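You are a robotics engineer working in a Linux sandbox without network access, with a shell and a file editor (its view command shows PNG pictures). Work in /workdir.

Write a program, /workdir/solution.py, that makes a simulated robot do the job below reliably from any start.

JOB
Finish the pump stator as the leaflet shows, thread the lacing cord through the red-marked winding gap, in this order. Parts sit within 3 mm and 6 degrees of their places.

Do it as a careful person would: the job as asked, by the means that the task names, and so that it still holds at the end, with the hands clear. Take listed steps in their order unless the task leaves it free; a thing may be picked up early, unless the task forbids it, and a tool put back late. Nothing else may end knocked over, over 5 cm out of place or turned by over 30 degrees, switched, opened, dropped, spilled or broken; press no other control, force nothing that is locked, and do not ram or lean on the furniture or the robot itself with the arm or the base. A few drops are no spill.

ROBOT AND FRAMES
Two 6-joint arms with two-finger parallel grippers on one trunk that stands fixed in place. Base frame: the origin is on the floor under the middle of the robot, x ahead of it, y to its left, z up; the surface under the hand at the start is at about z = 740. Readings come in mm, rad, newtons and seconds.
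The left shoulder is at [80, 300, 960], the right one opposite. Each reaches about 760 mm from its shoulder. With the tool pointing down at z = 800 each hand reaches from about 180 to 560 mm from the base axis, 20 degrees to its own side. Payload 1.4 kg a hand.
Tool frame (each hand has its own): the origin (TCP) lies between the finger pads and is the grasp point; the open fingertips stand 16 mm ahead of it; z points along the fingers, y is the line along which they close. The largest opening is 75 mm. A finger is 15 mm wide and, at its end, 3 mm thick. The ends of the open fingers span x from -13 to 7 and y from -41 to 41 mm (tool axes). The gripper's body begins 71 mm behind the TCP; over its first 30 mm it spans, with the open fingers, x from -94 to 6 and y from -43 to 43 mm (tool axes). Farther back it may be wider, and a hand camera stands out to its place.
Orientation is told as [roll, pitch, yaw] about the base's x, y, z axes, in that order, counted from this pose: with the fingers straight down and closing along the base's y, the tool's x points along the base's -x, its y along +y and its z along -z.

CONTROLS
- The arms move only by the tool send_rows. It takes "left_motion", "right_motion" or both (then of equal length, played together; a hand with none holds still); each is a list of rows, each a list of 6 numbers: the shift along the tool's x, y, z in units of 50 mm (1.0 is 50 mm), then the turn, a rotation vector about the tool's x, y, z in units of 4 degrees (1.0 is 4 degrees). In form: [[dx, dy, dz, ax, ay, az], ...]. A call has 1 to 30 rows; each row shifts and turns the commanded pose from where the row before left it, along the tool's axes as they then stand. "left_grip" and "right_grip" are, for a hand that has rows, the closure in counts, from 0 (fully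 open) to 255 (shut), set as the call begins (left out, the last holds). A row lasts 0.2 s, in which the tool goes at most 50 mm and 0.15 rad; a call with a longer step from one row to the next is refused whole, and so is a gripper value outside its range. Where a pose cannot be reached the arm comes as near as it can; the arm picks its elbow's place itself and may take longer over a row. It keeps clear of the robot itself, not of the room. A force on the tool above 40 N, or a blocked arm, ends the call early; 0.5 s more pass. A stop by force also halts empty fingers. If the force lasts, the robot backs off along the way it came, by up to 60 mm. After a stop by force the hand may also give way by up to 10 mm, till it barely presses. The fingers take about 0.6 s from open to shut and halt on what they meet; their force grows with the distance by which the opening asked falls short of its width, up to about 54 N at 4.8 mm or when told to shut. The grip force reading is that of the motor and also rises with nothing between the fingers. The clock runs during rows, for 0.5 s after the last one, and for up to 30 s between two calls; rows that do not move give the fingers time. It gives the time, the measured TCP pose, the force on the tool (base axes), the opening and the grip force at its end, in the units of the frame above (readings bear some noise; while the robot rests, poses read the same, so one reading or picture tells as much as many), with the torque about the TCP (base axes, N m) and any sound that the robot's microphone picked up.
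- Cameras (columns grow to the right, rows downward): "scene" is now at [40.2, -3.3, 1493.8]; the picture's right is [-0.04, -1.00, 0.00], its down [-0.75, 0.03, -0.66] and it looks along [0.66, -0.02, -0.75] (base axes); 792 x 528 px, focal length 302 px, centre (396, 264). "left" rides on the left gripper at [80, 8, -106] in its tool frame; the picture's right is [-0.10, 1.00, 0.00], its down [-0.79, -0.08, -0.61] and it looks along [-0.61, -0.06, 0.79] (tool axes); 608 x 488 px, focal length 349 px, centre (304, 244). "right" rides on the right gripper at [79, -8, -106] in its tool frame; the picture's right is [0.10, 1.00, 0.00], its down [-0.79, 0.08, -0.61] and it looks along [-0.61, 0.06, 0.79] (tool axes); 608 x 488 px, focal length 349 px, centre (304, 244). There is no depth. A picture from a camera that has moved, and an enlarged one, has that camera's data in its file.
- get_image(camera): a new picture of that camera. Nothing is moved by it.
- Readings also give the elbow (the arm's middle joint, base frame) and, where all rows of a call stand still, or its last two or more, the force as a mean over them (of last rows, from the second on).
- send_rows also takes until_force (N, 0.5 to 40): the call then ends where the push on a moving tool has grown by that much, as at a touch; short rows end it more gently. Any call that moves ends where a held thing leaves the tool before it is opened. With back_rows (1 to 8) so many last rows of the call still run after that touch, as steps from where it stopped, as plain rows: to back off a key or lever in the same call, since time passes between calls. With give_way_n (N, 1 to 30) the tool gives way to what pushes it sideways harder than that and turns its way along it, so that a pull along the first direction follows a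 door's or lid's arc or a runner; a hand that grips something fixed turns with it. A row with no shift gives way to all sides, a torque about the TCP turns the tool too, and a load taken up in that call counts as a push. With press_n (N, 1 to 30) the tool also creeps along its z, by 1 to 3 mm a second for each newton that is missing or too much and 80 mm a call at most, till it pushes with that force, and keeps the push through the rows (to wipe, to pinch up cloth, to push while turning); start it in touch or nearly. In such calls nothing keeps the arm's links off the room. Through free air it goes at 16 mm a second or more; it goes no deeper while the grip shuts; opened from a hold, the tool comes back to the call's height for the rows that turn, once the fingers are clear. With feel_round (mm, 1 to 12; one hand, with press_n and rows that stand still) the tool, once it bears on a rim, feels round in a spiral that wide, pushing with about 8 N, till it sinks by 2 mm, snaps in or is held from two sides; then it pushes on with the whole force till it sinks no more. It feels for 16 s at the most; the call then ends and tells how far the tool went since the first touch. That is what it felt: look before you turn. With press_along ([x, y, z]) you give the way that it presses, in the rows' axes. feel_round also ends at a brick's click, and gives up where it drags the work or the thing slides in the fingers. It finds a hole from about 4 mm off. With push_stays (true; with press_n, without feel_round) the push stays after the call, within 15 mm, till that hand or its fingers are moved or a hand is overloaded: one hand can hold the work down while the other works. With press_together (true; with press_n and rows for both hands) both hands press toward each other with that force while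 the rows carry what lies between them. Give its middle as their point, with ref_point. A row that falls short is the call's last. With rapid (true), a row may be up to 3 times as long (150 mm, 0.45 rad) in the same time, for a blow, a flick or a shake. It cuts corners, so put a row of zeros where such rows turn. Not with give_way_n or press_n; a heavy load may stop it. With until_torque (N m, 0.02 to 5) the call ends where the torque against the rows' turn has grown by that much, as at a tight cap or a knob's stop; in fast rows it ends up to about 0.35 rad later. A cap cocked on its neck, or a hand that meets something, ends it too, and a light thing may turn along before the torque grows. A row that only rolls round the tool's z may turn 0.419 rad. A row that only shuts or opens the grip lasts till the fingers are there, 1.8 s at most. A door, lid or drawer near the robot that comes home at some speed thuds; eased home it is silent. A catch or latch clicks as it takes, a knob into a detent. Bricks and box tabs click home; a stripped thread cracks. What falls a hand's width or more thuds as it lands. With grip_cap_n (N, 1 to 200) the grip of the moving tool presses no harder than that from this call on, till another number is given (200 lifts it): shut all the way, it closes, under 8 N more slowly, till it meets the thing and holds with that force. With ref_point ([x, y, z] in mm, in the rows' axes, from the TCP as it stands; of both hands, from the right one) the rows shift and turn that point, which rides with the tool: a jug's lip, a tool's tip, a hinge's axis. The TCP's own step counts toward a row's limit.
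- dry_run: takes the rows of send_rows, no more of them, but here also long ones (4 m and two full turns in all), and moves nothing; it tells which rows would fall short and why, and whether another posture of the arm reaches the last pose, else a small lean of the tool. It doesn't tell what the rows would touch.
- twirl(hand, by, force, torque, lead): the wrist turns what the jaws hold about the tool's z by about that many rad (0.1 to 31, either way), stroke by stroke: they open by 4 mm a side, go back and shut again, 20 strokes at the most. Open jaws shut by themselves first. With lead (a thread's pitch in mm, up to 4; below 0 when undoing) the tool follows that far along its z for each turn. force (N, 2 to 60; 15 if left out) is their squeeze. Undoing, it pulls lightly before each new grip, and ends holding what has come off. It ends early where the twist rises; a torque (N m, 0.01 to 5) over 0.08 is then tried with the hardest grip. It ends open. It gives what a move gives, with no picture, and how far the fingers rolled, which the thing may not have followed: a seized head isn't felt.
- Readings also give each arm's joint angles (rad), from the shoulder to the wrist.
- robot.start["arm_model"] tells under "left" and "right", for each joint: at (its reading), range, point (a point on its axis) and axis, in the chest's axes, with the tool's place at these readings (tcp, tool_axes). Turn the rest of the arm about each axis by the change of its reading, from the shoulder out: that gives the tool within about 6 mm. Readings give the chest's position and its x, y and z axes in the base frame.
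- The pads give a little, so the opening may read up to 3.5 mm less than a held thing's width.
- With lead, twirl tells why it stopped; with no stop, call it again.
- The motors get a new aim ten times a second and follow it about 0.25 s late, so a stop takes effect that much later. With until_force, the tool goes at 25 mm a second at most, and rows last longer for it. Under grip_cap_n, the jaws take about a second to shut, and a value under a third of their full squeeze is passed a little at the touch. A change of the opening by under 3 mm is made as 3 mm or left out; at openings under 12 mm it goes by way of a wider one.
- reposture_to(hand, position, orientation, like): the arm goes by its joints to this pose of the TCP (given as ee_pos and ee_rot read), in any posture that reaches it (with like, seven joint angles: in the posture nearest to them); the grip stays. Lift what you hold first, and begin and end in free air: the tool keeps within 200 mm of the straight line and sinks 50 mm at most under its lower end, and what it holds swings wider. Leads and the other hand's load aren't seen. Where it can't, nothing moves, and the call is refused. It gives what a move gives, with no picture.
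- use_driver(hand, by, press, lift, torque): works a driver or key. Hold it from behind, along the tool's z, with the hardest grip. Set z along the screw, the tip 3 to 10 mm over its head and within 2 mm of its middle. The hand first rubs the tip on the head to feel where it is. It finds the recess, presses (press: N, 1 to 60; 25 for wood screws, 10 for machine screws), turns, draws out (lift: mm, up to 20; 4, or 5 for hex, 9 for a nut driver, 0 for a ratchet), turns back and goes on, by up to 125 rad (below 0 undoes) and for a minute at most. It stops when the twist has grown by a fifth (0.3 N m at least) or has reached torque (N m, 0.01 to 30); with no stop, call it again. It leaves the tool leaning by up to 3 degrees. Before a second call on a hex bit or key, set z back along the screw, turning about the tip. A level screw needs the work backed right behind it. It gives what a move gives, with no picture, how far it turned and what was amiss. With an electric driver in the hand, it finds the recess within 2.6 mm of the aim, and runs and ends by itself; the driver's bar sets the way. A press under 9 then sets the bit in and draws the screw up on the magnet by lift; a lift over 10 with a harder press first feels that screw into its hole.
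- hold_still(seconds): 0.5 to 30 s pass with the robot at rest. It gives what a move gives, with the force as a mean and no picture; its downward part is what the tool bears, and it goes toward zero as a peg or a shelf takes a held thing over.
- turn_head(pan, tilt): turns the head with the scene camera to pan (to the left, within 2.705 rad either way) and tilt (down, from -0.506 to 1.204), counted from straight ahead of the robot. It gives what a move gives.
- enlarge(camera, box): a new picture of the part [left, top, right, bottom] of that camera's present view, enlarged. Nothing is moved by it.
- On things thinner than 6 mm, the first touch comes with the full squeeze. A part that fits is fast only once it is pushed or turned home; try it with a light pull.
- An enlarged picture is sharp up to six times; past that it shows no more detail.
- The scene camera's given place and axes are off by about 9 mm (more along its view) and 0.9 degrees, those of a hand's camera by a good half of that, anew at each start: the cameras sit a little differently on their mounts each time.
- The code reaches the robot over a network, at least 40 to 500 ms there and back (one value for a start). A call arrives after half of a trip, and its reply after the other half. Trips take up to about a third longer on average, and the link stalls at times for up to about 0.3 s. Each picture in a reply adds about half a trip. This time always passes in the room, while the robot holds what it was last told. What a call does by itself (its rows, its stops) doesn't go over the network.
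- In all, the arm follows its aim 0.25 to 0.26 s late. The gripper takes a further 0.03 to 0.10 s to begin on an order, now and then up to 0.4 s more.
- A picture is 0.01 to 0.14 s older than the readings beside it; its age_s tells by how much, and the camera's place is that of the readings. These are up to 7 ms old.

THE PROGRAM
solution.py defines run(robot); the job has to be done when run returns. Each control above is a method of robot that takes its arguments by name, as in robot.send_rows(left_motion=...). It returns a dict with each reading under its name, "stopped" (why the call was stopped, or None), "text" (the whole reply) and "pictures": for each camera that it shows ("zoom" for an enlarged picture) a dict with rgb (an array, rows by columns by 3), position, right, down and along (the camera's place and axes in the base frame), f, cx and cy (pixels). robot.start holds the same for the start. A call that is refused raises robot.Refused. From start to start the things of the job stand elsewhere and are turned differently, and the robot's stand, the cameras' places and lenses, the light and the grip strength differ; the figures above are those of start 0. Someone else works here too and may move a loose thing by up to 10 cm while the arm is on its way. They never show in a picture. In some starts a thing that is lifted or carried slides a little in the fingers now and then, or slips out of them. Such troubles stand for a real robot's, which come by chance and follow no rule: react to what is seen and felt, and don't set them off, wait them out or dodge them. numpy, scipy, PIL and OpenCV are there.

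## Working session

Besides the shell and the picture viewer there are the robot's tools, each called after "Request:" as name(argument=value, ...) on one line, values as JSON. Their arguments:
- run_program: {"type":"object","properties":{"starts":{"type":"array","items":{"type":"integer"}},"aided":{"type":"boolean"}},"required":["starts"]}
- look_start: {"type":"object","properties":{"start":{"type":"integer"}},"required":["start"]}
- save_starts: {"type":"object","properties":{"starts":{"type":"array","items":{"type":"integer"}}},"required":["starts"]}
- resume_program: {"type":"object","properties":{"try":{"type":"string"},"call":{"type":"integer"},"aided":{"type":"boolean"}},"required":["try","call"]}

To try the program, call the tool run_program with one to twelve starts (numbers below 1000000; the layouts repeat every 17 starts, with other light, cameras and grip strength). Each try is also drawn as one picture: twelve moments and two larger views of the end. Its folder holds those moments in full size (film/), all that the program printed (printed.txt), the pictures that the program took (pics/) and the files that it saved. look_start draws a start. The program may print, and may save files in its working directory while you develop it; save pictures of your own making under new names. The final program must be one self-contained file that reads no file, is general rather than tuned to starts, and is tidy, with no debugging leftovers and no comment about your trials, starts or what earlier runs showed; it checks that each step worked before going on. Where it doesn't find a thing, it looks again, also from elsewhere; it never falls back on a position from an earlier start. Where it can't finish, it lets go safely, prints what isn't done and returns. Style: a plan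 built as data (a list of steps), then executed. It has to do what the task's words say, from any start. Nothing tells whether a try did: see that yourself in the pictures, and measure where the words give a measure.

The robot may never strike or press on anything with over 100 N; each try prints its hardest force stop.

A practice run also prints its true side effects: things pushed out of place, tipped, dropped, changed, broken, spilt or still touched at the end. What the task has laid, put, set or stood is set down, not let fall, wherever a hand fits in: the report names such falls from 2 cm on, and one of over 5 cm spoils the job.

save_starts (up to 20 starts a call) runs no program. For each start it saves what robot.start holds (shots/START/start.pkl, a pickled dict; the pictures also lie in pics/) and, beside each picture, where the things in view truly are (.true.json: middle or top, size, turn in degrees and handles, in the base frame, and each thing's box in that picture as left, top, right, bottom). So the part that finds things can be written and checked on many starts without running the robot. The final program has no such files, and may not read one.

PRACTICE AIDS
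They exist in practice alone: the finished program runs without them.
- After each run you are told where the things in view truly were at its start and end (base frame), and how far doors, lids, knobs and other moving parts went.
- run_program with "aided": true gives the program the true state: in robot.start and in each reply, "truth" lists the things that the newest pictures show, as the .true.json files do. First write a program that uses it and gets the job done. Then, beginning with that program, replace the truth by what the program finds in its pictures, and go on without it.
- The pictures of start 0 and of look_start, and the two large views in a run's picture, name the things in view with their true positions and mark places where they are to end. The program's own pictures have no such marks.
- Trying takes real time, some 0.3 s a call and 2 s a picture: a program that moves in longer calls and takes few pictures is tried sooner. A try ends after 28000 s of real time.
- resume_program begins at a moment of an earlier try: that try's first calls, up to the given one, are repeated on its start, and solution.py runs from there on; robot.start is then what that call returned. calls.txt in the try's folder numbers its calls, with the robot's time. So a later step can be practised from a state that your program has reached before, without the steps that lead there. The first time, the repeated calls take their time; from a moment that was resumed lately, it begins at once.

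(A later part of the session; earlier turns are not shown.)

```bash
cd /workdir/dev; cat arm.py bench.py eyes.py
```

```text
from body import *

# ---------------------------------------------------------------- moving an arm


class Trouble(Exception):
    """A step did not work out."""


class Arm:
    """An arm's readings, the joint angles it was last told, and what is known of its errors."""

    WIDEST = 75.0
    PLAY = np.radians([0.1, 0.06, 0.06, 0.12, 0.18, 0.2])

    def __init__(self, robot, name):
        self.robot, self.name = robot, name
        first, shoulder = np.add(robot.start["arm_model"][name]["point"][:2], robot.start["chest position"])
        self.on_base = Linkage(shift(first[0], first[1], shoulder[2]))
        self.linkage = Linkage(self.on_base.root)
        self.gripper = Gripper(np.sign(first[1]))
        self.offsets, self.untrimmed = np.zeros(6), None
        self.note(robot.start)
        self.told = self.read.copy()
        picture = robot.start["pictures"][name]
        self.mount = inv(self.tool) @ View(picture).told
        self.lens = picture["f"], np.array(picture["rgb"].shape[1::-1])
        self.held = self.hold = self.in_hand = self.partner = self.stopped = None

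    def note(self, reply):
        R = Rotation.from_euler("xyz", reply[self.name + "_ee_rot"]).as_matrix() @ POINTING_DOWN
        self.read = self.on_base.solve(pose(R, reply[self.name + "_ee_pos"]))[0]
        self.opening = reply[self.name + "_opening"]
        self.force = np.array(reply.get(self.name + "_mean force", reply[self.name + "_wrist_force"]))

    @property
    def joints(self):
        return self.read + self.offsets

    @property
    def tool(self):
        return self.linkage.tool(self.joints)

    @property
    def aim(self):
        """Where the tool would be if the joints did just as they were told."""
        return self.linkage.tool(self.told + self.offsets)

    @property
    def lag(self):
        return twist_to(self.tool, self.aim)[:3]

    @property
    def camera(self):
        return self.tool @ self.mount

    def joints_for(self, T):
        return self.linkage.solve(T)[0]

    def spare(self, T):
        return self.linkage.spare(T, self.offsets)

    def limbs(self, joints):
        frames = self.linkage.frames(joints)
        elbow, wrist, hand = (frames[k][:3, 3] for k in (2, 3, 4))
        return frames[-1], [(elbow, wrist, 38), (wrist, hand, 52)]

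    def balls(self, joints, opening, carrying=True):
        """The tool's pose, and rows of centre and radius that cover forearm, hand and load."""
        T, limbs = self.limbs(joints)
        hand = self.gripper.balls(opening)
        rows = [np.c_[apply(T, hand[:, :3]), hand[:, 3]]]
        rows += [np.insert(line(a, b, 25), 3, radius, 1) for a, b, radius in limbs]
        if self.held and carrying:
            rows.append(np.insert(apply(T @ self.in_hand, self.held.spots), 3, 0, 1))
        return T, np.vstack(rows)

    def distance(self, points, joints, opening):
        T, limbs = self.limbs(joints)
        found = np.min([rod_distance(points, *limb) for limb in limbs], 0)
        local = apply(inv(T), points)
        rough = np.linalg.norm(local - (0, 0, -70), axis=1) - 140
        near = rough < 30
        rough[near] = self.gripper.distance(local[near], opening)
        return np.minimum(found, rough)

    def follow(self, path, opening=None, **options):
        """Run through these true joint angles, one row each; False if something stopped the arm."""
        if opening is not None:
            options[self.name + "_grip"] = int(np.clip(round(255 * (1 - opening / self.WIDEST)), 0, 255))
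        for first in range(0, len(path), 30):
            chunk = np.array(path[first:first + 30]) - self.offsets
            poses = [self.linkage.tool(joints) for joints in [self.told, *chunk]]
            steps = [inv(a) @ b for a, b in zip(poses, poses[1:])]
            rows = [[*(step[:3, 3] / 50), *(np.degrees(rotvec(step[:3, :3])) / 4)] for step in steps]
            reply = self.robot.send_rows(**{self.name + "_motion": rows}, **options)
            for arm in (self, self.partner):
                arm.note(reply)
            self.stopped = reply["stopped"]
            self.told = self.read.copy() if self.stopped else chunk[-1]
            if self.stopped:
                return False
        return True

    def swing(self, start, goal, step=36.0):
        """Joint angles on the straight way between two postures, a row apart."""
        samples = [self.linkage.tool(joints) for joints in np.linspace(start, goal, 6)]
        gaps = np.array([apart(a, b) for a, b in zip(samples, samples[1:])])
        rows = 5 * max((gaps / (step, min(step / 5, 7.5))).max(), np.abs(goal - start).max() / 5 / 0.14)
        return list(np.linspace(start, goal, int(rows) + 2)[1:])

    def straight(self, start, goal, step=12.0):
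        """Joint angles on the straight way between two tool poses."""
        distance, angle = apart(start, goal)
        rows = int(max(distance / step, angle / min(step / 2, 7))) + 1
        twist = twist_to(start, goal)
        return [self.joints_for(nudged(start, twist * (k + 1) / rows)) for k in range(rows)]

    def glide(self, goal, step=12.0, pause=3, **options):
        path = self.straight(self.aim, goal, step)
        return self.follow(path + path[-1:] * pause, **options)

    def rest(self, rows=1, **options):
        return self.follow([self.told + self.offsets] * rows, **options)

    @property
    def trimmed(self):
        return self.untrimmed is not None

    def trim(self, T):
        """Correct the arm's place by T, for the neighbourhood of this posture."""
        if not self.trimmed:
            self.untrimmed = self.linkage.root
        self.linkage.root = squared(T @ self.linkage.root)

    def untrim(self):
        if self.trimmed:
            self.linkage.root, self.untrimmed = self.untrimmed, None

    def keep(self, part, hold):
        self.held, self.hold, self.in_hand = part, hold, inv(hold.T)

    def let_go(self, gape):
        self.rest(4, opening=self.hold.width + gape)
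        self.held = None

    def sensitivity(self, point):
        """How a pose seen at this point shifts with each joint's offset and with the camera's mount."""
        frames = self.linkage.frames(self.joints)
        columns = []
        for T, axis in zip(frames, self.linkage.AXES):
            axis = T[:3, :3] @ axis
            columns.append(np.r_[np.cross(axis, point - T[:3, 3]), axis])
        return np.hstack([np.array(columns).T, leverage(frames[-1], point)])


class Calibration:
    """A Kalman filter over the robot's place at the stator, its joint offsets and its camera mounts."""

    def __init__(self, arms):
        self.slices = {arm: slice(6 + 12 * k, 18 + 12 * k) for k, arm in enumerate(arms)}
        each = np.r_[np.radians([1.0, 1.0, 1.0, 2.5, 2.5, 2.5]), spread(6, 0.5)]
        self.P = np.diag(np.r_[12, 12, 3, np.radians([0.01, 0.01, 1.0]), each, each] ** 2)

    def move_base(self, T):
        for arm in self.slices:
            arm.linkage.root = T @ arm.linkage.root
            if arm.trimmed:
                arm.untrimmed = T @ arm.untrimmed

    def set_mount(self, arm, mount, covariance):
        arm.mount = mount
        block = slice(self.slices[arm].start + 6, self.slices[arm].stop)
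        self.P[block, block] = covariance + np.diag(spread(0.3, 0.05) ** 2)

    def model(self, arm, point):
        H = np.zeros((6, len(self.P)))
        H[:, self.slices[arm]] = arm.sensitivity(point)
        H[:, :6] = np.eye(6)
        H[:3, 3:6] = -cross_matrix(point)
        play = H[:, self.slices[arm]][:, :6] * arm.PLAY
        return H, play @ play.T + np.diag(spread(0.5, 0.1) ** 2)

    def doubt(self, arm, point):
        """The covariance of where this arm's camera would see a pose that is fixed to the bench."""
        H, noise = self.model(arm, point)
        return H @ self.P @ H.T + noise

    def learn(self, arm, seen, covariance):
        """Take in a sighting of the stator, given in the camera's frame."""
        total = np.zeros(len(self.P))
        for _ in range(3):
            found = arm.camera @ seen
            H, noise = self.model(arm, found[:3, 3])
            gain = self.P @ H.T @ np.linalg.inv(H @ self.P @ H.T + noise + 4 * covariance)
            change = gain @ (twist_to(found, HERE) + H @ total) - total
            total += change
            self.move_base(nudged(HERE, change[:6]))
            for each, block in self.slices.items():
                each.offsets = each.offsets + change[block][:6]
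                each.mount = nudged(HERE, change[block][6:]) @ each.mount
        self.P = (np.eye(len(self.P)) - gain @ H) @ self.P
        joints = np.arange(6) + self.slices[arm].start
        self.P[joints, joints] += (0.3 * arm.PLAY) ** 2
from arm import *

# ---------------------------------------------------------------- the bench: what stands where, and ways round it


class Bench:
    """Everything is told in the stator's frame."""

    WALL = 125.0
    PARKED = np.radians([35, 5, 88, 87, 0, 0])

    def __init__(self, robot):
        self.robot = robot
        self.arms = [Arm(robot, "left"), Arm(robot, "right")]
        self.arms[0].partner, self.arms[1].partner = self.arms[::-1]
        self.calibration = Calibration(self.arms)
        self.stator = Stator()
        self.parts, self.racks = [], []
        self.chance = np.random.default_rng(0)

    def parked(self, arm):
        return self.PARKED * (arm.gripper.side, 1, 1, 1, 1, 1)

    def standing(self, without=()):
        return [part for part in self.parts if part not in without and all(arm.held is not part for arm in self.arms)]

    def gap(self, balls, without=()):
        """From these balls to the nearest thing on the bench, as far as that is under 30 mm."""
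        points, radii = balls[:, :3], balls[:, 3]
        gap = min(30, (np.minimum(points[:, 2] - BENCH, self.WALL - points[:, 0]) - radii).min())
        things = [(self.stator.distance, HERE, np.zeros(3), (97, 97, 95))] if self.stator not in without else []
        things += [(part.distance, part.T, part.middle, part.half + 2) for part in self.standing(without)]
        things += [(None, HERE, *rack) for rack in self.racks]
        for measure, T, middle, half in things:
            near = (np.abs(points - apply(T, middle)) - np.abs(T[:3, :3]) @ half).max(1) < gap + radii
            if near.any():
                local = apply(inv(T), points[near])
                gap = min(gap, ((measure(local) if measure else box_distance(local, middle, half)) - radii[near]).min())
        return gap

    def clearance(self, arm, joints, opening=None, without=(), carrying=True):
        """The least gap between this arm, in this posture, and the things on the bench."""
        opening = arm.opening if opening is None else opening
        T, balls = arm.balls(joints, opening, carrying)
        gap = self.gap(balls, without)
        if arm.held and carrying:
            gap = min(gap, arm.held.CORD - np.linalg.norm(apply(T @ arm.in_hand, Z * arm.held.LENGTH) - Stator.KNOT))
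        spots = np.vstack([self.stator.spots] + [apply(part.T, part.spots) for part in self.standing(without)
                                                 if np.linalg.norm(part.centre - T[:3, 3]) < 200])
        return min(gap, arm.gripper.distance(apply(inv(T), spots), opening).min() - 1.5)

    def elbow_room(self, arm, joints, others=None, openings=None):
        """The least gap between the two arms."""
        other = arm.partner
        sides = list(zip((arm, other), (joints, other.joints if others is None else others),
                         openings or (arm.opening, other.opening)))
        gaps = []
        for first, second in (sides, sides[::-1]):
            balls = first[0].balls(*first[1:], carrying=openings is None)[1]
            gaps.append((second[0].distance(balls[:, :3], *second[1:]) - balls[:, 3]).min())
        return min(gaps)

    def free(self, arm, path, gap, room):
        return all(self.clearance(arm, joints) > gap and self.elbow_room(arm, joints) > room
                   for joints in path[len(path) // 2::-1] + path[len(path) // 2 + 1:])

    def raised(self, arm, joints, lift, back):
        T = shift(Z * lift) @ arm.linkage.tool(joints) @ shift(-Z * back)
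        return arm.joints_for(T) if arm.spare(T) > 0 else joints

    def route(self, arm, goal):
        """A short clear way by the joints from where the arm is told to be to the goal."""
        start = arm.told + arm.offsets
        gap = min(14, 0.7 * min(self.clearance(arm, start), self.clearance(arm, goal)) - 0.5)
        room = min(25, 0.7 * min(self.elbow_room(arm, start), self.elbow_room(arm, goal)) - 0.5)
        detours = ((0, 0), (50, 0), (25, 50), (110, 20), (70, 110), (190, 50), (0, 70), (150, 160))
        heads, tails = ([self.raised(arm, end, *detour) for detour in detours] for end in (start, goal))
        ways = [[start, head, tail, goal] for head in heads for tail in tails]
        ways += [[start, head, self.parked(arm), tail, goal] for head in heads for tail in tails]
        known = {}
        for way in sorted(ways, key=lambda way: np.abs(np.diff(way, axis=0) * (3, 3, 2, 1, 1, 0.5)).max(1).sum()):
            legs = [(a, b) for a, b in zip(way, way[1:]) if np.abs(a - b).max() > 1e-6]
            for a, b in legs:
                key = a.tobytes() + b.tobytes()
                if key not in known:
                    known[key] = self.free(arm, arm.swing(a, b, 12), gap, room)
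                if not known[key]:
                    break
            else:
                return [joints for a, b in legs for joints in arm.swing(a, b) + [b]][:-1]
        return None

    def travel(self, arm, goal, opening=None):
        """Take the arm to these joint angles, sending the other arm aside if it is in the way."""
        other = arm.partner
        if opening is None and np.abs(arm.told + arm.offsets - goal).max() < 0.01:
            return
        path = self.route(arm, goal) if other.held or self.elbow_room(arm, goal) > 45 else None
        if path is None and not other.held and np.abs(other.joints - self.parked(other)).max() > 0.1:
            self.travel(other, self.parked(other))
            path = self.route(arm, goal)
        if path is None:
            raise Trouble(f"no clear way for the {arm.name} arm")
        arm.untrim()
        if not arm.follow(path + [goal] * 4, opening):
            raise Trouble(f"the {arm.name} arm was stopped: {arm.stopped}")
from bench import *

# ---------------------------------------------------------------- looking


class Eyes(Bench):
    def photo(self, arm, point, span):
        """A picture that covers span mm round the point, from an arm's camera or (None) the head's."""
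        T, (f, size) = (arm.camera, arm.lens) if arm else (self.head, self.head_lens)
        local = apply(inv(T), point)
        half = size / 2 / np.clip(size[1] * local[2] / (span * f), 1, 6)
        middle = np.clip(size / 2 + f * local[:2] / max(local[2], 1), half, size - half)
        box = [float(value) for value in (*(middle - half), *(middle + half))]
        view = View(self.robot.enlarge(camera=arm.name if arm else "scene", box=box)["pictures"]["zoom"], T)
        view.arm = arm
        return view

    def screen(self, view, target):
        """Tell the view what may stand in front of the target."""
        view.screens = [self.solid_for(view.arm, view.T, target)]
        return view

    def solid_for(self, watcher, camera, target, other=None):
        """What may hide the target from an arm's camera, with the other arm as it stands or in the posture given."""
        def solid(points):
            inside = np.zeros(len(points), bool)
            if target is not self.stator:
                near = (np.abs(points) < 96).all(1)
                inside[near] = self.stator.solid(points[near])
            boxes = [(part.T, part.middle, part.half + 1.5) for part in self.parts if part is not target]
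            for T, middle, half in boxes + [(HERE, *rack) for rack in self.racks]:
                if np.linalg.norm(apply(T, middle) - points[0]) < 200:
                    inside |= (np.abs(apply(inv(T), points) - middle) < half).all(1)
            for arm in self.arms:
                if arm is watcher:
                    local = apply(arm.mount @ inv(camera), points)
                    near = (np.abs(local - (-40, 0, -35)) < (55, 65, 56)).all(1)
                    inside[near] |= arm.gripper.distance(local[near], arm.opening) < 0.8
                else:
                    inside |= arm.distance(points, arm.joints if other is None else other, arm.opening) < 2.5
            return inside
        return solid

    def sight_stator(self, view, tries=1):
        """Set a hand camera's picture right by the stator in it, and learn from that. Gives the fit's covariance."""
        arm = view.arm
        doubt = np.diag(spread(1.5, 0.3) ** 2)
        if not arm.trimmed:
            doubt = 3 * doubt + 2 * self.calibration.doubt(arm, np.zeros(3))
        fit = locate(self.stator, [self.screen(view, self.stator)], HERE, doubt, tries)
        log("stator", arm.name, fit.share, fit.count, twist_to(HERE, fit.T), view=view, items=[(self.stator, fit.T)])
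        if fit.count < 20 or fit.share < np.interp(fit.count, (20, 60, 120), (0.8, 0.5, 0.4)):
            return None
        seen = inv(view.T) @ fit.T
        if not arm.trimmed and fit.count > 60:
            self.calibration.learn(arm, seen, fit.covariance)
        arm.trim(inv(arm.camera @ seen))
        view.T = arm.camera
        return fit.covariance

    def vantages(self, arm, point, elevations, distances, count=8000):
        """Camera poses and their joint angles, drawn at random, that show the point clear of the arm's own fingers."""
        def draw(*spans):
            return self.chance.uniform(*np.transpose(spans), (count, len(spans)))

        looks = Rotation.from_euler("ZYZ", draw((-180, 180), np.add(elevations, 90), (-180, 180)), degrees=True)
        cameras = np.tile(HERE, (count, 1, 1))
        cameras[:, :3, :3] = (looks * Rotation.from_euler("XY", draw((-22, -17), (-22, 22)), degrees=True)).as_matrix()
        cameras[:, :3, 3] = point - looks.apply(Z) * draw(distances)
        cameras = cameras[arm.spare(cameras @ inv(arm.mount)) > 12]
        return cameras, arm.joints_for(cameras @ inv(arm.mount))

    def shown(self, arm, camera, points, target, other=None):
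        """The share of the points that this arm's camera would see from there."""
        local = apply(inv(camera), points)
        framed = (np.abs(local[:, :2]) < local[:, 2:] * arm.lens[1] / arm.lens[0] / 2.2).all(1)
        return (framed & ~hidden(points, camera[:3, 3], self.solid_for(arm, camera, target, other))).mean()

    def vantage(self, arm, points, target, cost, elevations, distances, others=(), stay=False):
        """A cheap posture that shows the points and keeps clear of the other arm in these postures."""
        cameras, postures = self.vantages(arm, points.mean(0), elevations, distances)
        if stay and np.linalg.norm(points.mean(0) - arm.camera[:3, 3]) < distances[1] + 30:
            cameras, postures = np.r_[[arm.camera], cameras], np.r_[[arm.told + arm.offsets], postures]
        options = []
        for k in np.argsort(cost(unit(points.mean(0) - cameras[:, :3, 3]), postures))[:120]:
            if self.clearance(arm, postures[k], 25) > 18 and all(self.elbow_room(arm, postures[k], other) > 50 for other in others):
                options.append((self.shown(arm, cameras[k], points, target, *others[:1]) - len(options) / 200, k))
                if options[-1][0] > 0.85 or len(options) > 40:
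                    break
        if not options:
            raise Trouble(f"the {arm.name} camera has no place to look from")
        log("vantage", arm.name, max(options)[0], len(options), cameras[max(options)[1]][:3, 3] - points.mean(0))
        return postures[max(options)[1]]

    def find_mount(self, arm):
        """Find where the camera sits on its hand from the open fingers in its picture."""
        R = arm.mount[:3, :3]
        doubt = np.diag(spread(1, 0.5) ** 2)
        doubt[:3, :3] = R @ np.diag([5.0, 5.0, 9.0]) ** 2 @ R.T
        view = self.photo(arm, apply(arm.tool, (0, 0, -5)), 125)
        view.T = arm.mount
        fit = locate(Fingers(arm.opening), [view], HERE, doubt, 24, 5)
        log("mount", arm.name, fit.share, twist_to(HERE, fit.T), view=view, items=[(Fingers(arm.opening), fit.T)])
        if fit.share > 0.75:
            self.calibration.set_mount(arm, inv(fit.T) @ arm.mount, fit.covariance)
        return fit.share > 0.75

    def find_stator(self):
        """Find the copper ring in the head's picture, then the whole stator in an enlarged one."""
        picture = self.robot.get_image(camera="scene")["pictures"]["scene"]
        view = View(picture)
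        self.head, self.head_lens = view.told, (view.f, view.size)
        grid = np.stack(np.meshgrid(np.arange(300, 800, 4.0), np.arange(-450, 450, 4.0), 740 - BENCH + 25), -1)[:, :, 0]
        radius = 4 * np.hypot(*np.meshgrid(np.arange(-25, 26), np.arange(-25, 26)))
        ring, beside = np.abs(radius - 60) < 9, (radius < 35) | (np.abs(radius - 89) < 9)
        copper = sample(view.log, view.project(grid)[0]) @ np.float32(COPPER)
        score = cv2.filter2D(copper, -1, ring / ring.sum() - beside / beside.sum())
        peaks = np.argwhere(score == cv2.dilate(score, np.ones((25, 25), np.uint8)))
        for peak in sorted(map(tuple, peaks), key=lambda peak: -score[peak])[:2]:
            view = self.photo(None, grid[peak], 240)
            for yaw in (0, 0, 7, -7, 15, -15):
                guess = shift(grid[peak] - Z * 25) @ turn(Z, yaw)
                fit = locate(self.stator, [view], guess, np.r_[9, 9, 9, np.radians([1, 1, 2])], 20)
                log("scene", fit.share, fit.count, fit.T[:3, 3], view=view, items=[(self.stator, fit.T)])
                if fit.share > 0.55:
                    self.head = inv(fit.T) @ view.told
                    middle = view.at_height(view.project(fit.T[:3, 3])[0], 740 - BENCH)
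                    self.calibration.move_base(inv(shift(middle) @ turn(Z, np.degrees(rotvec(fit.T[:3, :3])[2]) / 2)))
                    return True
        return False

    def calibrate(self, arm, sightings=4):
        """Look at the stator from several unlike postures to learn the arm's errors."""
        options = [joints for joints in self.vantages(arm, Z * 15, (38, 65), (210, 300))[1]
                   if arm.linkage.tool(joints)[2, 3] > 135][:60]
        visited, good = [], 0
        for _ in range(sightings + 4):
            usable = [joints for joints in options if self.clearance(arm, joints) > 25]
            if visited:
                joints = max(usable, key=lambda joints: min(np.linalg.norm(joints - old) for old in visited))
            else:
                joints = min(usable, key=lambda joints: np.abs(joints[4:]).sum())
            visited.append(joints)
            self.travel(arm, joints, 0)
            good += self.sight_stator(self.photo(arm, Z * 15, 190 if good else 260), 30 if good < 3 else 10) is not None
            if good == sightings:
                return
        raise Trouble(f"the {arm.name} camera could not find the stator")

    def search(self, kind, view, poses, floor, keep=12):
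        """Rated fits of this kind of part, posed like one of these but anywhere in the picture; nothing shows under floor."""
        shape, guesses = kind(HERE), []
        view.screens = [lambda points: points[:, 2] < floor]
        for T, column in itertools.product(poses, np.linspace(0.1, 0.9, 5)):
            centre = apply(T, shape.middle)
            middle = view.at_height(view.size * (column, 0.5), centre[2])
            here = shift(middle - centre) @ T
            edges = moved(here, shape.edges(apply(inv(here), view.T[:3, 3])))
            edges = edges[(edges[:, 2] > floor + 1) & (edges[:, 9:] == kind.CUE).all(1)]
            guesses += [(score, shift(way) @ here) for score, way in scan(view, edges, middle, 4)
                        if score > 0.25 and abs(view.project(middle + way)[0][0] / view.size[0] - column) < 0.13]
        fits = [(score, refine(shape, [view], T, np.r_[6, 6, 1.2, np.radians([1.5, 1.5, 5])], (5, 4, 3, 2)))
                for score, T in sorted(guesses, key=lambda guess: -guess[0])[:keep]]
        return [(score * fit.share, fit) for score, fit in fits]

    def survey(self, wanted):
        """Find the parts that stand in their racks; wanted tells how many there are of each kind."""
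        sightings = {kind: [] for kind in wanted}
        for point in [(-60, y, BENCH + 30) for y in (235, -230, -430)]:
            view = self.photo(None, point, 240)
            for kind in wanted:
                sightings[kind] += self.search(kind, view, [shift(0, 0, BENCH + kind.FOOT)], BENCH + kind.RACK, 20)
        for kind, count in wanted.items():
            log(kind.NAME, [(round(m, 2), fit.T[:3, 3].round(1)) for m, fit in sorted(sightings[kind], key=lambda s: -s[0])][:10])
            found = []
            for merit, fit in sorted(sightings[kind], key=lambda sighting: -sighting[0]):
                place = fit.T[:3, 3]
                if np.hypot(*place[:2]) > 100 and all(np.hypot(*(place - part.T[:3, 3])[:2]) > 20 for part in self.parts + found):
                    found.append(kind(fit.T, racked=True))
            if issubclass(kind, RedSleeve):
                others = [part.centre for part in self.parts if isinstance(part, Sleeve)]
                found.sort(key=lambda part: np.linalg.norm(part.centre - np.mean(others, 0)) > 90)
            self.parts += found[:count]
        self.racks = [(np.r_[part.T[:2, 3], BENCH + part.RACK / 2], np.array([25, 28, part.RACK / 2])) for part in self.parts]
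        first = max((part.T[:3, 3] * (1, 1, 0) for part in self.parts if isinstance(part, Separator)), key=lambda place: place[1])
        self.racks += [(first + middle + Z * BENCH, np.array(half)) for middle, half in Separator.RACK_END]

    def find_bodkin(self, point):
        view = self.photo(None, point, 240)
        poses = [shift(Z * (BENCH + 10)) @ turn(Z, yaw) @ Bodkin.lying() for yaw in range(0, 360, 6)]
        fits = self.search(Bodkin, view, poses, BENCH)
        merit, fit = max(fits, key=lambda rated: rated[0] * rated[1].merit, default=(0, None))
        log("bodkin", [(round(m, 2), round(f.merit, 2), apply(f.T, Z * 29).round(), f.T[:3, 2].round(2)) for m, f in fits[:5]],
            view=view, items=[(Bodkin(HERE), fit.T)] if fit else [])
        return fit.T if merit > 0.2 else None
```

```bash
cd /workdir/dev; cat grips.py hands.py
```

```text
from eyes import *

# ---------------------------------------------------------------- choosing grips


def scarce(margin, ample, weight):
    """The cost of a margin that is less than ample."""
    return weight * max(1 / margin - 1 / ample, 0)


class Hold:
    """A way to hold a part: the tool's pose in the part's frame, and the width between the pads."""

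    def __init__(self, T, width, cost=0.0):
        self.T, self.width, self.cost = T, width, cost


def pinch(height, heading, tilt, bite):
    """The tool's pose with its fingertips bite mm beyond a part's middle line at this height."""
    return shift(Z * height) @ tool_axes(heading, tilt) @ shift(Z * (bite - Gripper.TIP))


def sheet_pinch(side, along, tilt, dip=7.0):
    """Pads on a separator's faces, coming from one side, their lowest corner dip mm under its top edge."""
    slope = np.tan(np.radians(tilt))
    behind, ahead = min(17 - along, dip * slope), min(17 + along, dip / slope, 12 * np.cos(np.radians(tilt)))
    middle = along + (behind - ahead) / 2
    chord = shift(-X * Separator.RADIUS) @ station(side * np.degrees(middle / Separator.RADIUS), Separator.RADIUS)
    corner = shift(0, side * (along - middle), Separator.LENGTH - dip)
    return chord @ corner @ tool_axes(-90 * side, tilt) @ shift(-Gripper.FRONT, 0, -Gripper.TIP)


def level_pinch(kind, roll, along, tilt, dip, heading=0):
    """A hold on the sides of a lying part, the pads' lowest corner ahead of its middle and under its top by these mm."""
    height, width = np.roll(kind.HALF, roll // 90)
    tool = shift(along, 0, height - dip) @ tool_axes(heading, tilt) @ shift(-Gripper.FRONT, 0, -Gripper.TIP)
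    return Hold(inv(kind.lying(roll)) @ tool, 2 * width, 10 / dip)


@functools.lru_cache(None)
def holds_for(kind):
    if kind is Wedge:
        holds = [Hold(pinch(59, 0, tilt, 5), 9, abs(tilt - 53) / 4) for tilt in (20, 35, 44, 47, 50, 53, 56, 59, 62, 65, 80)]
        holds += [Hold(pinch(31, 0, tilt, 5), 9, 2) for tilt in (70, 90, 110)]
        holds += [Hold(pinch(height, 0, 90, 1.2), 9, 8) for height in (31, 50)]
    elif kind is Separator:
        holds = [Hold(sheet_pinch(side, along, tilt), 1, abs(tilt - 45) / 8 + abs(along) / 10)
                 for side in (-1, 1) for along in (-12, -4, 4, 11) for tilt in (26, 34, 42, 50, 58, 64, 70, 74, 78)]
    elif kind is Bodkin:
        holds = [level_pinch(kind, roll, -26, tilt, dip) for roll, dips in ((0, (2.4, 3.5, 5)), (90, (3.2, 4.2)))
                 for dip in dips for tilt in (20, 26, 32, 38, 44, 50, 56)]
        holds += [level_pinch(kind, roll, along, tilt, dip, heading) for roll, dip in ((0, 2.4), (90, 4))
                  for along in (0, 16) for tilt in (0, 30) for heading in (0, 180)]
    else:
        holds = [Hold(pinch(41, 0, tilt, 5), 7.6, abs(tilt - 50) / 6) for tilt in range(35, 72, 5)]
        holds += [Hold(pinch(height, 0, 90, 3.5), 7.6, 8) for height in (8, 37)]
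    return [Hold(S @ hold.T, hold.width, hold.cost) for S in kind.symmetries() for hold in holds]


class Seat:
    """Where a part belongs. Lifts are counted from its pose T along out, the way by which it comes in.

    It enters at STROKE, aimed within PLAY; ENTRY deeper it is within ASTRAY of the middle, unless it has gone past.
    It is let go between LEAST and DROP, and the hand goes back by RETREAT. FORCE tells that it bears on something.
    ways are the poses, with their costs, in which it may be brought; rests are those in which it may then be found.
    """

    ENTRY, ASTRAY, FORCE, RETREAT, LOOSE = 8, 3.0, 3.5, 40, spread(0.8, 2)
    out, part, arm = Z, None, None

    def over(self, way, lift):
        return shift(self.out * lift) @ way

    def offset(self, T):
        """The lift of this pose, and how far its middle line misses the mouth's middle."""
        lift = (T[:3, 3] - self.T[:3, 3]) @ self.out
        miss = apply(T, Z * max(self.STROKE - lift, 0)) - self.T[:3, 3]
        return lift, miss - miss @ self.out * self.out


class Slot(Seat):
    kind, STROKE, LEAST, DROP, PLAY = Wedge, Wedge.LENGTH - Stator.WEDGE_REST, 27, 36, 1.0

    def __init__(self, angle):
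        self.name, self.T = f"slot wedge at {angle:g} degrees", station(angle, Stator.SLOT, -self.STROKE)
        self.ways = [(self.T, 0)]
        self.rests = [self.over(self.T, lift) for lift in range(0, 50, 4)]


class Pocket(Seat):
    kind, STROKE, LEAST, DROP, PLAY = Separator, Stator.RING[3] - Stator.GROOVE_FLOOR, 0, 9, 1.0

    def __init__(self, angle):
        self.name, self.T = f"phase separator at {angle:g} degrees", station(angle, Stator.GROOVE, Stator.GROOVE_FLOOR)
        self.ways = [(self.T @ turn(Y, lean), lean / 2) for lean in range(0, 25, 4)]
        self.rests = [self.T @ shift(X * foot * Stator.GROOVE_PLAY) @ turn(Y, lean)
                      for foot, lean in ((0, 0), (-1, 0), (1, 0), (-1, 5), (-1, 10), (1, -5), (1, -10))]


class Lead(Seat):
    STROKE, LEAST, DROP, PLAY = Stator.LEAD_TOP - Stator.COLLAR_TOP, 3, 18, 0.7

    def __init__(self, kind):
        self.name, self.kind = f"{kind.NAME} on its lead", kind
        self.T = station(Stator.LEADS[kind.COLOUR], Stator.LEAD, Stator.COLLAR_TOP)
        self.ways = [(self.T @ turn(Z, angle), 0) for angle in range(0, 360, 15)]
        self.rests = [self.over(self.T, lift) for lift in range(0, 30, 3)]


class Gap(Seat):
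    """The bodkin's place in the marked gap, with its eye at the stack's rim."""

    kind, STROKE, LEAST, DROP, PLAY = Bodkin, Bodkin.LENGTH, 6, 18, 1.5
    ASTRAY, FORCE, RETREAT, LOOSE = 3.5, 7, 17, np.r_[2.5, 2.5, 0.4, np.radians([0.5, 0.5, 4])]

    def __init__(self):
        self.name, self.out = "bodkin in the marked gap", station(Stator.GAP)[:3, 0]
        self.T = station(Stator.GAP, Stator.OUTSIDE - Bodkin.LENGTH, 6.5) @ turn(Y, 90)
        self.ways = [(self.T @ turn(Z, roll), 0) for roll in range(0, 360, 90)]
        neck = shift(self.out * Stator.SLOT)
        self.rests = [neck @ turn(Z, yaw) @ inv(neck) @ shift(-Z * drop) @ self.over(self.T, lift) @ turn(Z, roll)
                      for lift in range(-4, 27, 3) for roll, drop in ((0, 5), (90, 4)) for yaw in (0, -4.5, 4.5)]


# The (arm, hold) pairs in turn, the pose that the last one leads to, the lift at which it lets go,
# and the part to begin with at its pose.
Chain = collections.namedtuple("Chain", "links way lift part start", defaults=(None, None, None))


class Planner(Eyes):
    """Finds a chain of holds, from hand to hand if need be, that takes a part into its seat."""

    GAPE, BACK_OFF, HOVER, APPROACH = 13.0, 35.0, 11.0, 40.0
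    HANDOVER = 25.0

    def __init__(self, robot):
        super().__init__(robot)
        self.stances, self.meetings, self.finger_gaps = {}, {}, {}

    def room_at(self, arm, T, opening, part):
        return self.clearance(arm, arm.joints_for(T), opening, (part,), False)

    def delivery_cost(self, arm, hold, seat, way, part):
        """The cost of leading a part to this pose with this hold, and the lift at which to let it go."""
        mouth = seat.over(way, seat.STROKE)
        gap = self.room_at(arm, seat.over(way, seat.DROP) @ hold.T, hold.width + 3, part)
        for lift in (0, self.HOVER) if gap > 0.3 else ():
            gap = min(gap, self.room_at(arm, seat.over(mouth, lift) @ hold.T, hold.width, part))
        unseen = hidden(mouth[None, :3, 3] + seat.out * 2, (mouth @ hold.T @ arm.mount)[:3, 3], self.stator.solid).any()
        options = [(np.inf, None)]
        for lift in np.arange(seat.DROP, seat.LEAST - 0.1, -3.0):
            T = seat.over(way, lift) @ hold.T
            gap = min(gap, self.room_at(arm, T, hold.width + 3, part)) if gap > 0.3 else gap
            if gap <= 0.3 or arm.spare(T) < 4:
                break
            options.append((8 * unseen + (lift - seat.LEAST) / 2 + scarce(gap, 3.8, 16), lift))
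        return min(options, key=lambda option: option[0])

    def pick_poses(self, tool):
        return np.array([tool, tool @ shift(-Z * self.BACK_OFF), shift(Z * 45) @ tool])

    def pick_cost(self, arm, T, hold, part):
        gap = self.room_at(arm, T @ hold.T, hold.width, part)
        for tool in self.pick_poses(T @ hold.T)[:2] if gap > 0 else ():
            gap = min(gap, self.room_at(arm, tool, hold.width + self.GAPE, part))
        return scarce(gap + 0.5, 6, 6) if gap > 0 else np.inf

    def handover_cost(self, giver, given, taken):
        gap = self.finger_gap(giver, given, giver.partner, taken)
        return scarce(gap, 12, 50) if gap > 3 and self.meeting(giver, given, taken) is not None else np.inf

    def finger_gap(self, giver, given, taker, taken):
        """The least gap between two hands that hold the same part, or come to it or leave it."""
        key = giver.name, given.T.tobytes(), taken.T.tobytes()
        if key not in self.finger_gaps:
            gaps = []
            for first, one, second, other in ((giver, given, taker, taken), (taker, taken, giver, given)):
                for back, gape in ((0, 0), (0, self.GAPE), (self.BACK_OFF / 2, self.GAPE)):
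                    if min(gaps, default=1) > 0:
                        balls = first.gripper.balls(one.width + gape)[::2]
                        points = apply(inv(other.T) @ one.T @ shift(-Z * back), balls[:, :3])
                        gaps.append((second.gripper.distance(points, other.width) - balls[:, 3]).min())
            self.finger_gaps[key] = min(gaps)
        return self.finger_gaps[key]

    def meeting(self, giver, given, taken):
        """A pose of the giver's tool, low over the bench's free middle, at which the other hand can take over."""
        key = giver.name, given.T.tobytes(), taken.T.tobytes()
        if key not in self.meetings:
            self.meetings[key] = self.find_meeting(giver, given, giver.partner, taken)
        return self.meetings[key]

    def find_meeting(self, giver, given, taker, taken):
        if giver.name not in self.stances:
            middle = (giver.linkage.root[:3, 3] + taker.linkage.root[:3, 3]) / 2
            tools = np.tile(HERE, (40000, 1, 1))
            tools[:, :3, :3] = Rotation.from_quat(self.chance.normal(size=(len(tools), 4))).as_matrix()
            tools[:, :3, 3] = self.chance.uniform((-230, middle[1] - 70, 10), (-130, middle[1] + 70, 150), (len(tools), 3))
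            self.stances[giver.name] = tools[np.minimum(giver.spare(tools), giver.spare(tools @ shift(-Z * self.BACK_OFF))) > 20]
        tools = self.stances[giver.name]
        others = tools @ inv(given.T) @ taken.T
        spares = np.min([giver.spare(tools), taker.spare(others), taker.spare(others @ shift(-Z * self.BACK_OFF))], 0)
        merits = np.minimum(spares, 45) - tools[:, 2, 3] / 8
        openings = given.width + self.GAPE, taken.width + self.GAPE
        for k in [k for k in np.argsort(-merits)[:25] if spares[k] > 14]:
            own, other = giver.joints_for(tools[k]), taker.joints_for(others[k])
            if (min(self.clearance(arm, joints, 25, carrying=False) for arm, joints in ((giver, own), (taker, other))) > 25
                    and self.elbow_room(giver, own, other, openings) > 1):
                return tools[k]
        return None

    def chain(self, seat, parts, holder=None):
        """The cheapest chain into the seat, searched backward; costly checks wait till their turn comes."""
        holds = {arm: holds_for(seat.kind) + [arm.hold] * (arm is holder) for arm in self.arms}
        queue, order, settled = [], itertools.count(), set()

        def offer(cost, chain, check=None):
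            if cost < np.inf:
                heapq.heappush(queue, (cost, next(order), chain, check))

        ways = np.array([way for way, _ in seat.ways])
        for arm in self.arms:
            for hold in holds[arm]:
                spares = np.min([arm.spare(seat.over(ways, lift) @ hold.T) for lift in (seat.DROP, seat.STROKE + self.APPROACH)], 0)
                for (way, cost), spare in zip(seat.ways, spares):
                    if spare > 4 and abs((way @ hold.T)[2, 1]) < 0.5:
                        offer(hold.cost + cost + scarce(spare, 45, 60), Chain([(arm, hold)], way), "delivery")
        while queue:
            cost, _, chain, check = heapq.heappop(queue)
            arm, hold = chain.links[0]
            if check == "pick":
                offer(cost + self.pick_cost(arm, chain.start, hold, chain.part), chain)
            elif chain.part:
                log("chain", cost, [(arm.name, holds[arm].index(hold)) for arm, hold in chain.links], chain.lift)
                return chain
            elif (arm, hold) in settled:
                continue
            elif check == "delivery":
                extra, lift = self.delivery_cost(arm, hold, seat, chain.way, holder and holder.held)
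                offer(cost + extra, chain._replace(lift=lift))
            elif check == "handover":
                offer(cost + self.handover_cost(arm, hold, chain.links[1][1]), chain)
            else:
                settled.add((arm, hold))
                if arm is holder and hold is holder.hold:
                    offer(cost, chain._replace(part=holder.held))
                for part in [] if holder else parts:
                    for T in part.twins():
                        spare = arm.spare(self.pick_poses(T @ hold.T)).min()
                        if spare > 6:
                            offer(cost + scarce(spare, 45, 60), chain._replace(part=part, start=T), "pick")
                for before in holds[arm.partner] if len(chain.links) < 4 else ():
                    if before.T[:3, 2] @ hold.T[:3, 2] < 0.2:
                        offer(cost + self.HANDOVER + before.cost,
                              chain._replace(links=[(arm.partner, before)] + chain.links), "handover")
        raise Trouble("no grip takes it there")
from grips import *

# ---------------------------------------------------------------- taking hold of parts


class Lost(Trouble):
    """A part is not where it should be."""

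    def __init__(self, part):
        super().__init__(f"the {part.NAME} is not where it should be")
        self.part = part


class Hands(Planner):
    DRIFT = np.diag(spread(0.8, 0.4) ** 2)
    SNUG = np.r_[1.2, 0.4, 1.2, np.radians([1, 2, 1])]
    SLID = np.r_[5, 0.4, 5, np.radians([1.5, 10, 1.5])]

    def settle(self, arm, goal, tolerance, tries=5):
        """Bring the tool to the goal by its readings, but no deeper than what it bears on."""
        moving = arm.glide(goal)
        for _ in range(tries):
            miss = twist_to(arm.tool, goal)[:3]
            log("  settle", miss, arm.force)
            miss[2] *= miss[2] > 0 or arm.force[2] < 3.5
            if not moving or np.linalg.norm(miss * (1, 1, 0.7)) < tolerance:
                break
            moving = arm.glide(shift(0.8 * miss) @ arm.aim)

    def lead(self, arm, carried, goal, way, step, force=3.5, steer=0.6):
        """Advance a pose that rides on the tool along this way to the goal; False if it bears on something first."""
        lag = max(arm.lag @ way, 0)
        for _ in range(30):
            here = arm.tool @ carried
            miss = twist_to(here, goal)
            ahead = miss[:3] @ way
            log("  lead", ahead, miss[:3] - ahead * way, "lag", arm.lag, arm.force)
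            if ahead < 1.2:
                return True
            if -arm.force @ way > force or arm.lag @ way > lag + 12:
                break
            advance = min(ahead, max(ahead / 2, 2.5), step) * way + steer * (miss[:3] - ahead * way)
            turning = steer * miss[3:] * (np.linalg.norm(miss[3:]) > np.radians(1))
            if not arm.glide(nudged(here, np.r_[advance, turning]) @ inv(here) @ arm.aim, pause=2):
                break
        return False

    def exposed(self, part):
        """Points along a part that are not sunk in a rack, the stator or a hand."""
        points = apply(part.T, part.spine(0, part.LENGTH))
        covered = self.solid_for(None, HERE, part)(points)
        return points if covered.all() else points[~covered]

    def look_at(self, arm, part, doubt, tries=1):
        """Find a part in a hand's own picture, as that arm's readings place it."""
        stray = np.sqrt(np.diag(doubt)[:3].max())
        view = self.screen(self.photo(arm, part.centre, part.LENGTH + 25 + 5 * stray), part)
        fit = locate(part, [view], part.T, doubt, tries)
        log("look", arm.name, part.NAME, fit.share, fit.count, twist_to(part.T, fit.T),
            np.sqrt(np.diag(fit.covariance))[:3] if fit.count else None, view=view, items=[(part, fit.T)])
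        if fit.share < 0.45 or fit.count < 15:
            return None
        part.T = fit.T
        return fit

    def lookout(self, arm, part, tool):
        """A posture near this hold from which the part is seen from another side."""
        near = arm.joints_for(tool @ shift(-Z * self.BACK_OFF))
        unwanted = np.array([unit(part.centre - (tool @ arm.mount)[:3, 3]), part.T[:3, 2]])

        def cost(sights, postures):
            return np.abs(postures - near) @ (2, 2, 1, 1, 1, 0.5) + 10 * np.maximum(np.abs(sights @ unwanted.T) - 0.8, 0).sum(1)

        others = [arm.partner.joints] if arm.partner.held else []
        return self.vantage(arm, self.exposed(part), part, cost, (0 if others else 15, 70), (170, 240), others)

    def grasp(self, arm, part, hold, doubt):
        """Steer the open hand onto a part by its own pictures, and shut it."""
        opening, before = hold.width + self.GAPE, part.centre
        for tries in (8, 24):
            self.travel(arm, self.lookout(arm, part, part.T @ hold.T), opening)
            fit = self.look_at(arm, part, np.diag(doubt ** 2), tries)
            if fit:
                break
        else:
            raise Lost(part)
        if part.racked and not arm.partner.held:
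            self.move_racks(before, part.centre - before, part)
        self.travel(arm, arm.joints_for(part.T @ hold.T @ shift(-Z * self.BACK_OFF)))
        self.settle(arm, part.T @ hold.T @ shift(-Z * 14), 2.5)
        self.look_at(arm, part, fit.covariance + 2 * self.DRIFT, 3)
        self.settle(arm, part.T @ hold.T, 1.2)
        astray = twist_to(HERE, inv(part.T @ hold.T) @ arm.tool)
        arm.rest(5, opening=0)
        log("closed", arm.opening, astray, arm.force)
        if not -3.5 < arm.opening - hold.width < 2 or arm.opening < min(hold.width - 2, 0.7):
            self.back_off(arm, opening)
            raise Trouble(f"the fingers missed the {part.NAME}")
        arm.keep(part, Hold(hold.T @ nudged(HERE, astray * (1, 0, 1, 0, 1, 0)), hold.width))

    def back_off(self, arm, opening):
        arm.rest(4, opening=opening)
        arm.held = None
        arm.glide(arm.aim @ shift(-Z * (self.BACK_OFF + 10)))

    def move_racks(self, place, way, without):
        """Where one part of a rack proves to stand elsewhere, so does the rest of that rack."""
        way = way * (1, 1, 0)
        self.racks = [(middle + way * (np.linalg.norm(middle - place) < 200), half) for middle, half in self.racks]
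        for part in self.standing([without]):
            if not part.seated and np.linalg.norm(part.centre - place) < 200:
                part.T = shift(way) @ part.T

    def slack(self, arm, doubt):
        """The covariance of the held part's pose for this doubt in the tool's frame."""
        lever = leverage(arm.tool, (arm.tool @ arm.in_hand)[:3, 3])
        return lever @ np.diag(doubt ** 2) @ lever.T

    def fit_held(self, arm, view):
        """Find the held part in its own hand's picture. Gives the covariance of its pose in the fingers."""
        part, prior = arm.held, arm.tool @ inv(arm.hold.T)
        self.screen(view, part)
        fit = refine(part, [view], arm.tool @ arm.in_hand, self.slack(arm, self.SNUG), (8, 5, 3, 2), prior)
        if fit.share < 0.7:
            other = locate(part, [view], prior, self.slack(arm, self.SLID), 8, 2)
            log("  wide", other.share, other.count, twist_to(HERE, inv(prior) @ other.T))
            if other.share > max(fit.share + 0.25, 0.6):
                log("SLID")
                fit, arm.hold = other, Hold(inv(other.T) @ arm.tool, arm.hold.width)
        log("held", part.NAME, fit.share, fit.count, twist_to(HERE, inv(prior) @ fit.T), view=view, items=[(part, fit.T)])
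        if fit.share < 0.3 and arm.opening < 0.7:
            raise Lost(part)
        if fit.share >= 0.3:
            arm.in_hand = inv(arm.tool) @ fit.T
        part.T = arm.tool @ arm.in_hand
        return fit.covariance if fit.share >= 0.3 else self.slack(arm, self.SNUG)

    def inspect(self, arm):
        part = arm.held
        part.T = arm.tool @ arm.in_hand
        self.fit_held(arm, self.photo(arm, part.centre, part.LENGTH + 40))

    def pick(self, chain):
        (arm, hold), part = chain.links[0], chain.part
        part.T = chain.start
        self.grasp(arm, part, hold, np.r_[7, 7, 2.5, np.radians([2, 2, 2])] if part.racked else spread(2.5, 2))
        part.seated = False
        arm.glide(shift(Z * 40) @ arm.aim, 6)
        self.inspect(arm)

    def hand_over(self, chain):
        (giver, given), (taker, taken) = chain.links[:2]
        part = giver.held
        self.travel(giver, giver.joints_for(self.meeting(giver, given, taken)))
        self.inspect(giver)
        if giver.hold is given:
            checkpoint(self, "meeting")
            self.grasp(taker, part, taken, spread(4, 2))
            self.back_off(giver, given.width + self.GAPE)
            self.inspect(taker)

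    def study(self, part):
        """Find out from two sides how a lying part lies; the head's camera has told roughly where."""
        arm = min(self.arms, key=lambda arm: np.linalg.norm(arm.linkage.root[:3, 3] - part.centre))
        sight, level = unit(part.centre - self.head[:3, 3]), unit(np.cross(Z, part.T[:3, 2]))
        doubt = np.diag(spread(3, 3) ** 2)
        doubt[:3, :3] += np.outer(sight, sight) * 7 ** 2
        doubt[3:, 3:] += np.outer(level, level) * np.radians(10) ** 2
        guesses = []
        for S in (HERE, shift(Z * part.LENGTH) @ turn(X, 180)):
            lever = leverage(shift(part.centre), (part.T @ S)[:3, 3])
            guesses += [(0, part.T @ S @ turn(Z, roll), lever @ doubt @ lever.T) for roll in (0, 90)]
        for elevations in ((65, 85), (25, 40)):
            def cost(sights, postures):
                return np.abs(postures - arm.joints).max(1) + 5 * np.abs(sights @ part.T[:3, 2])

            self.travel(arm, self.vantage(arm, self.exposed(part), part, cost, elevations, (170, 240)))
            view = self.screen(self.photo(arm, part.centre, part.LENGTH + 70), part)
            fits = [(merit, locate(part, [view], T, doubt + self.DRIFT, 12)) for merit, T, doubt in guesses]
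            guesses = sorted([(merit + fit.merit, fit.T, fit.covariance) for merit, fit in fits if fit.share > 0.3], key=lambda guess: -guess[0])
            log("study", [(round(m, 2), round(f.merit, 2), round(f.share, 2), apply(f.T, part.middle).round(1), f.T[2, :3].round(2)) for m, f in fits],
                view=view, items=[(part, guesses[0][1])] if guesses else [])
            if not guesses:
                raise Lost(part)
            part.T = guesses[0][1]
        for _ in range(3):
            gap = self.gap(np.insert(apply(part.T, part.spots), 3, 0, 1), [part])
            part.T = shift(-Z * np.clip(gap, -1.2, 1.2)) @ part.T
```

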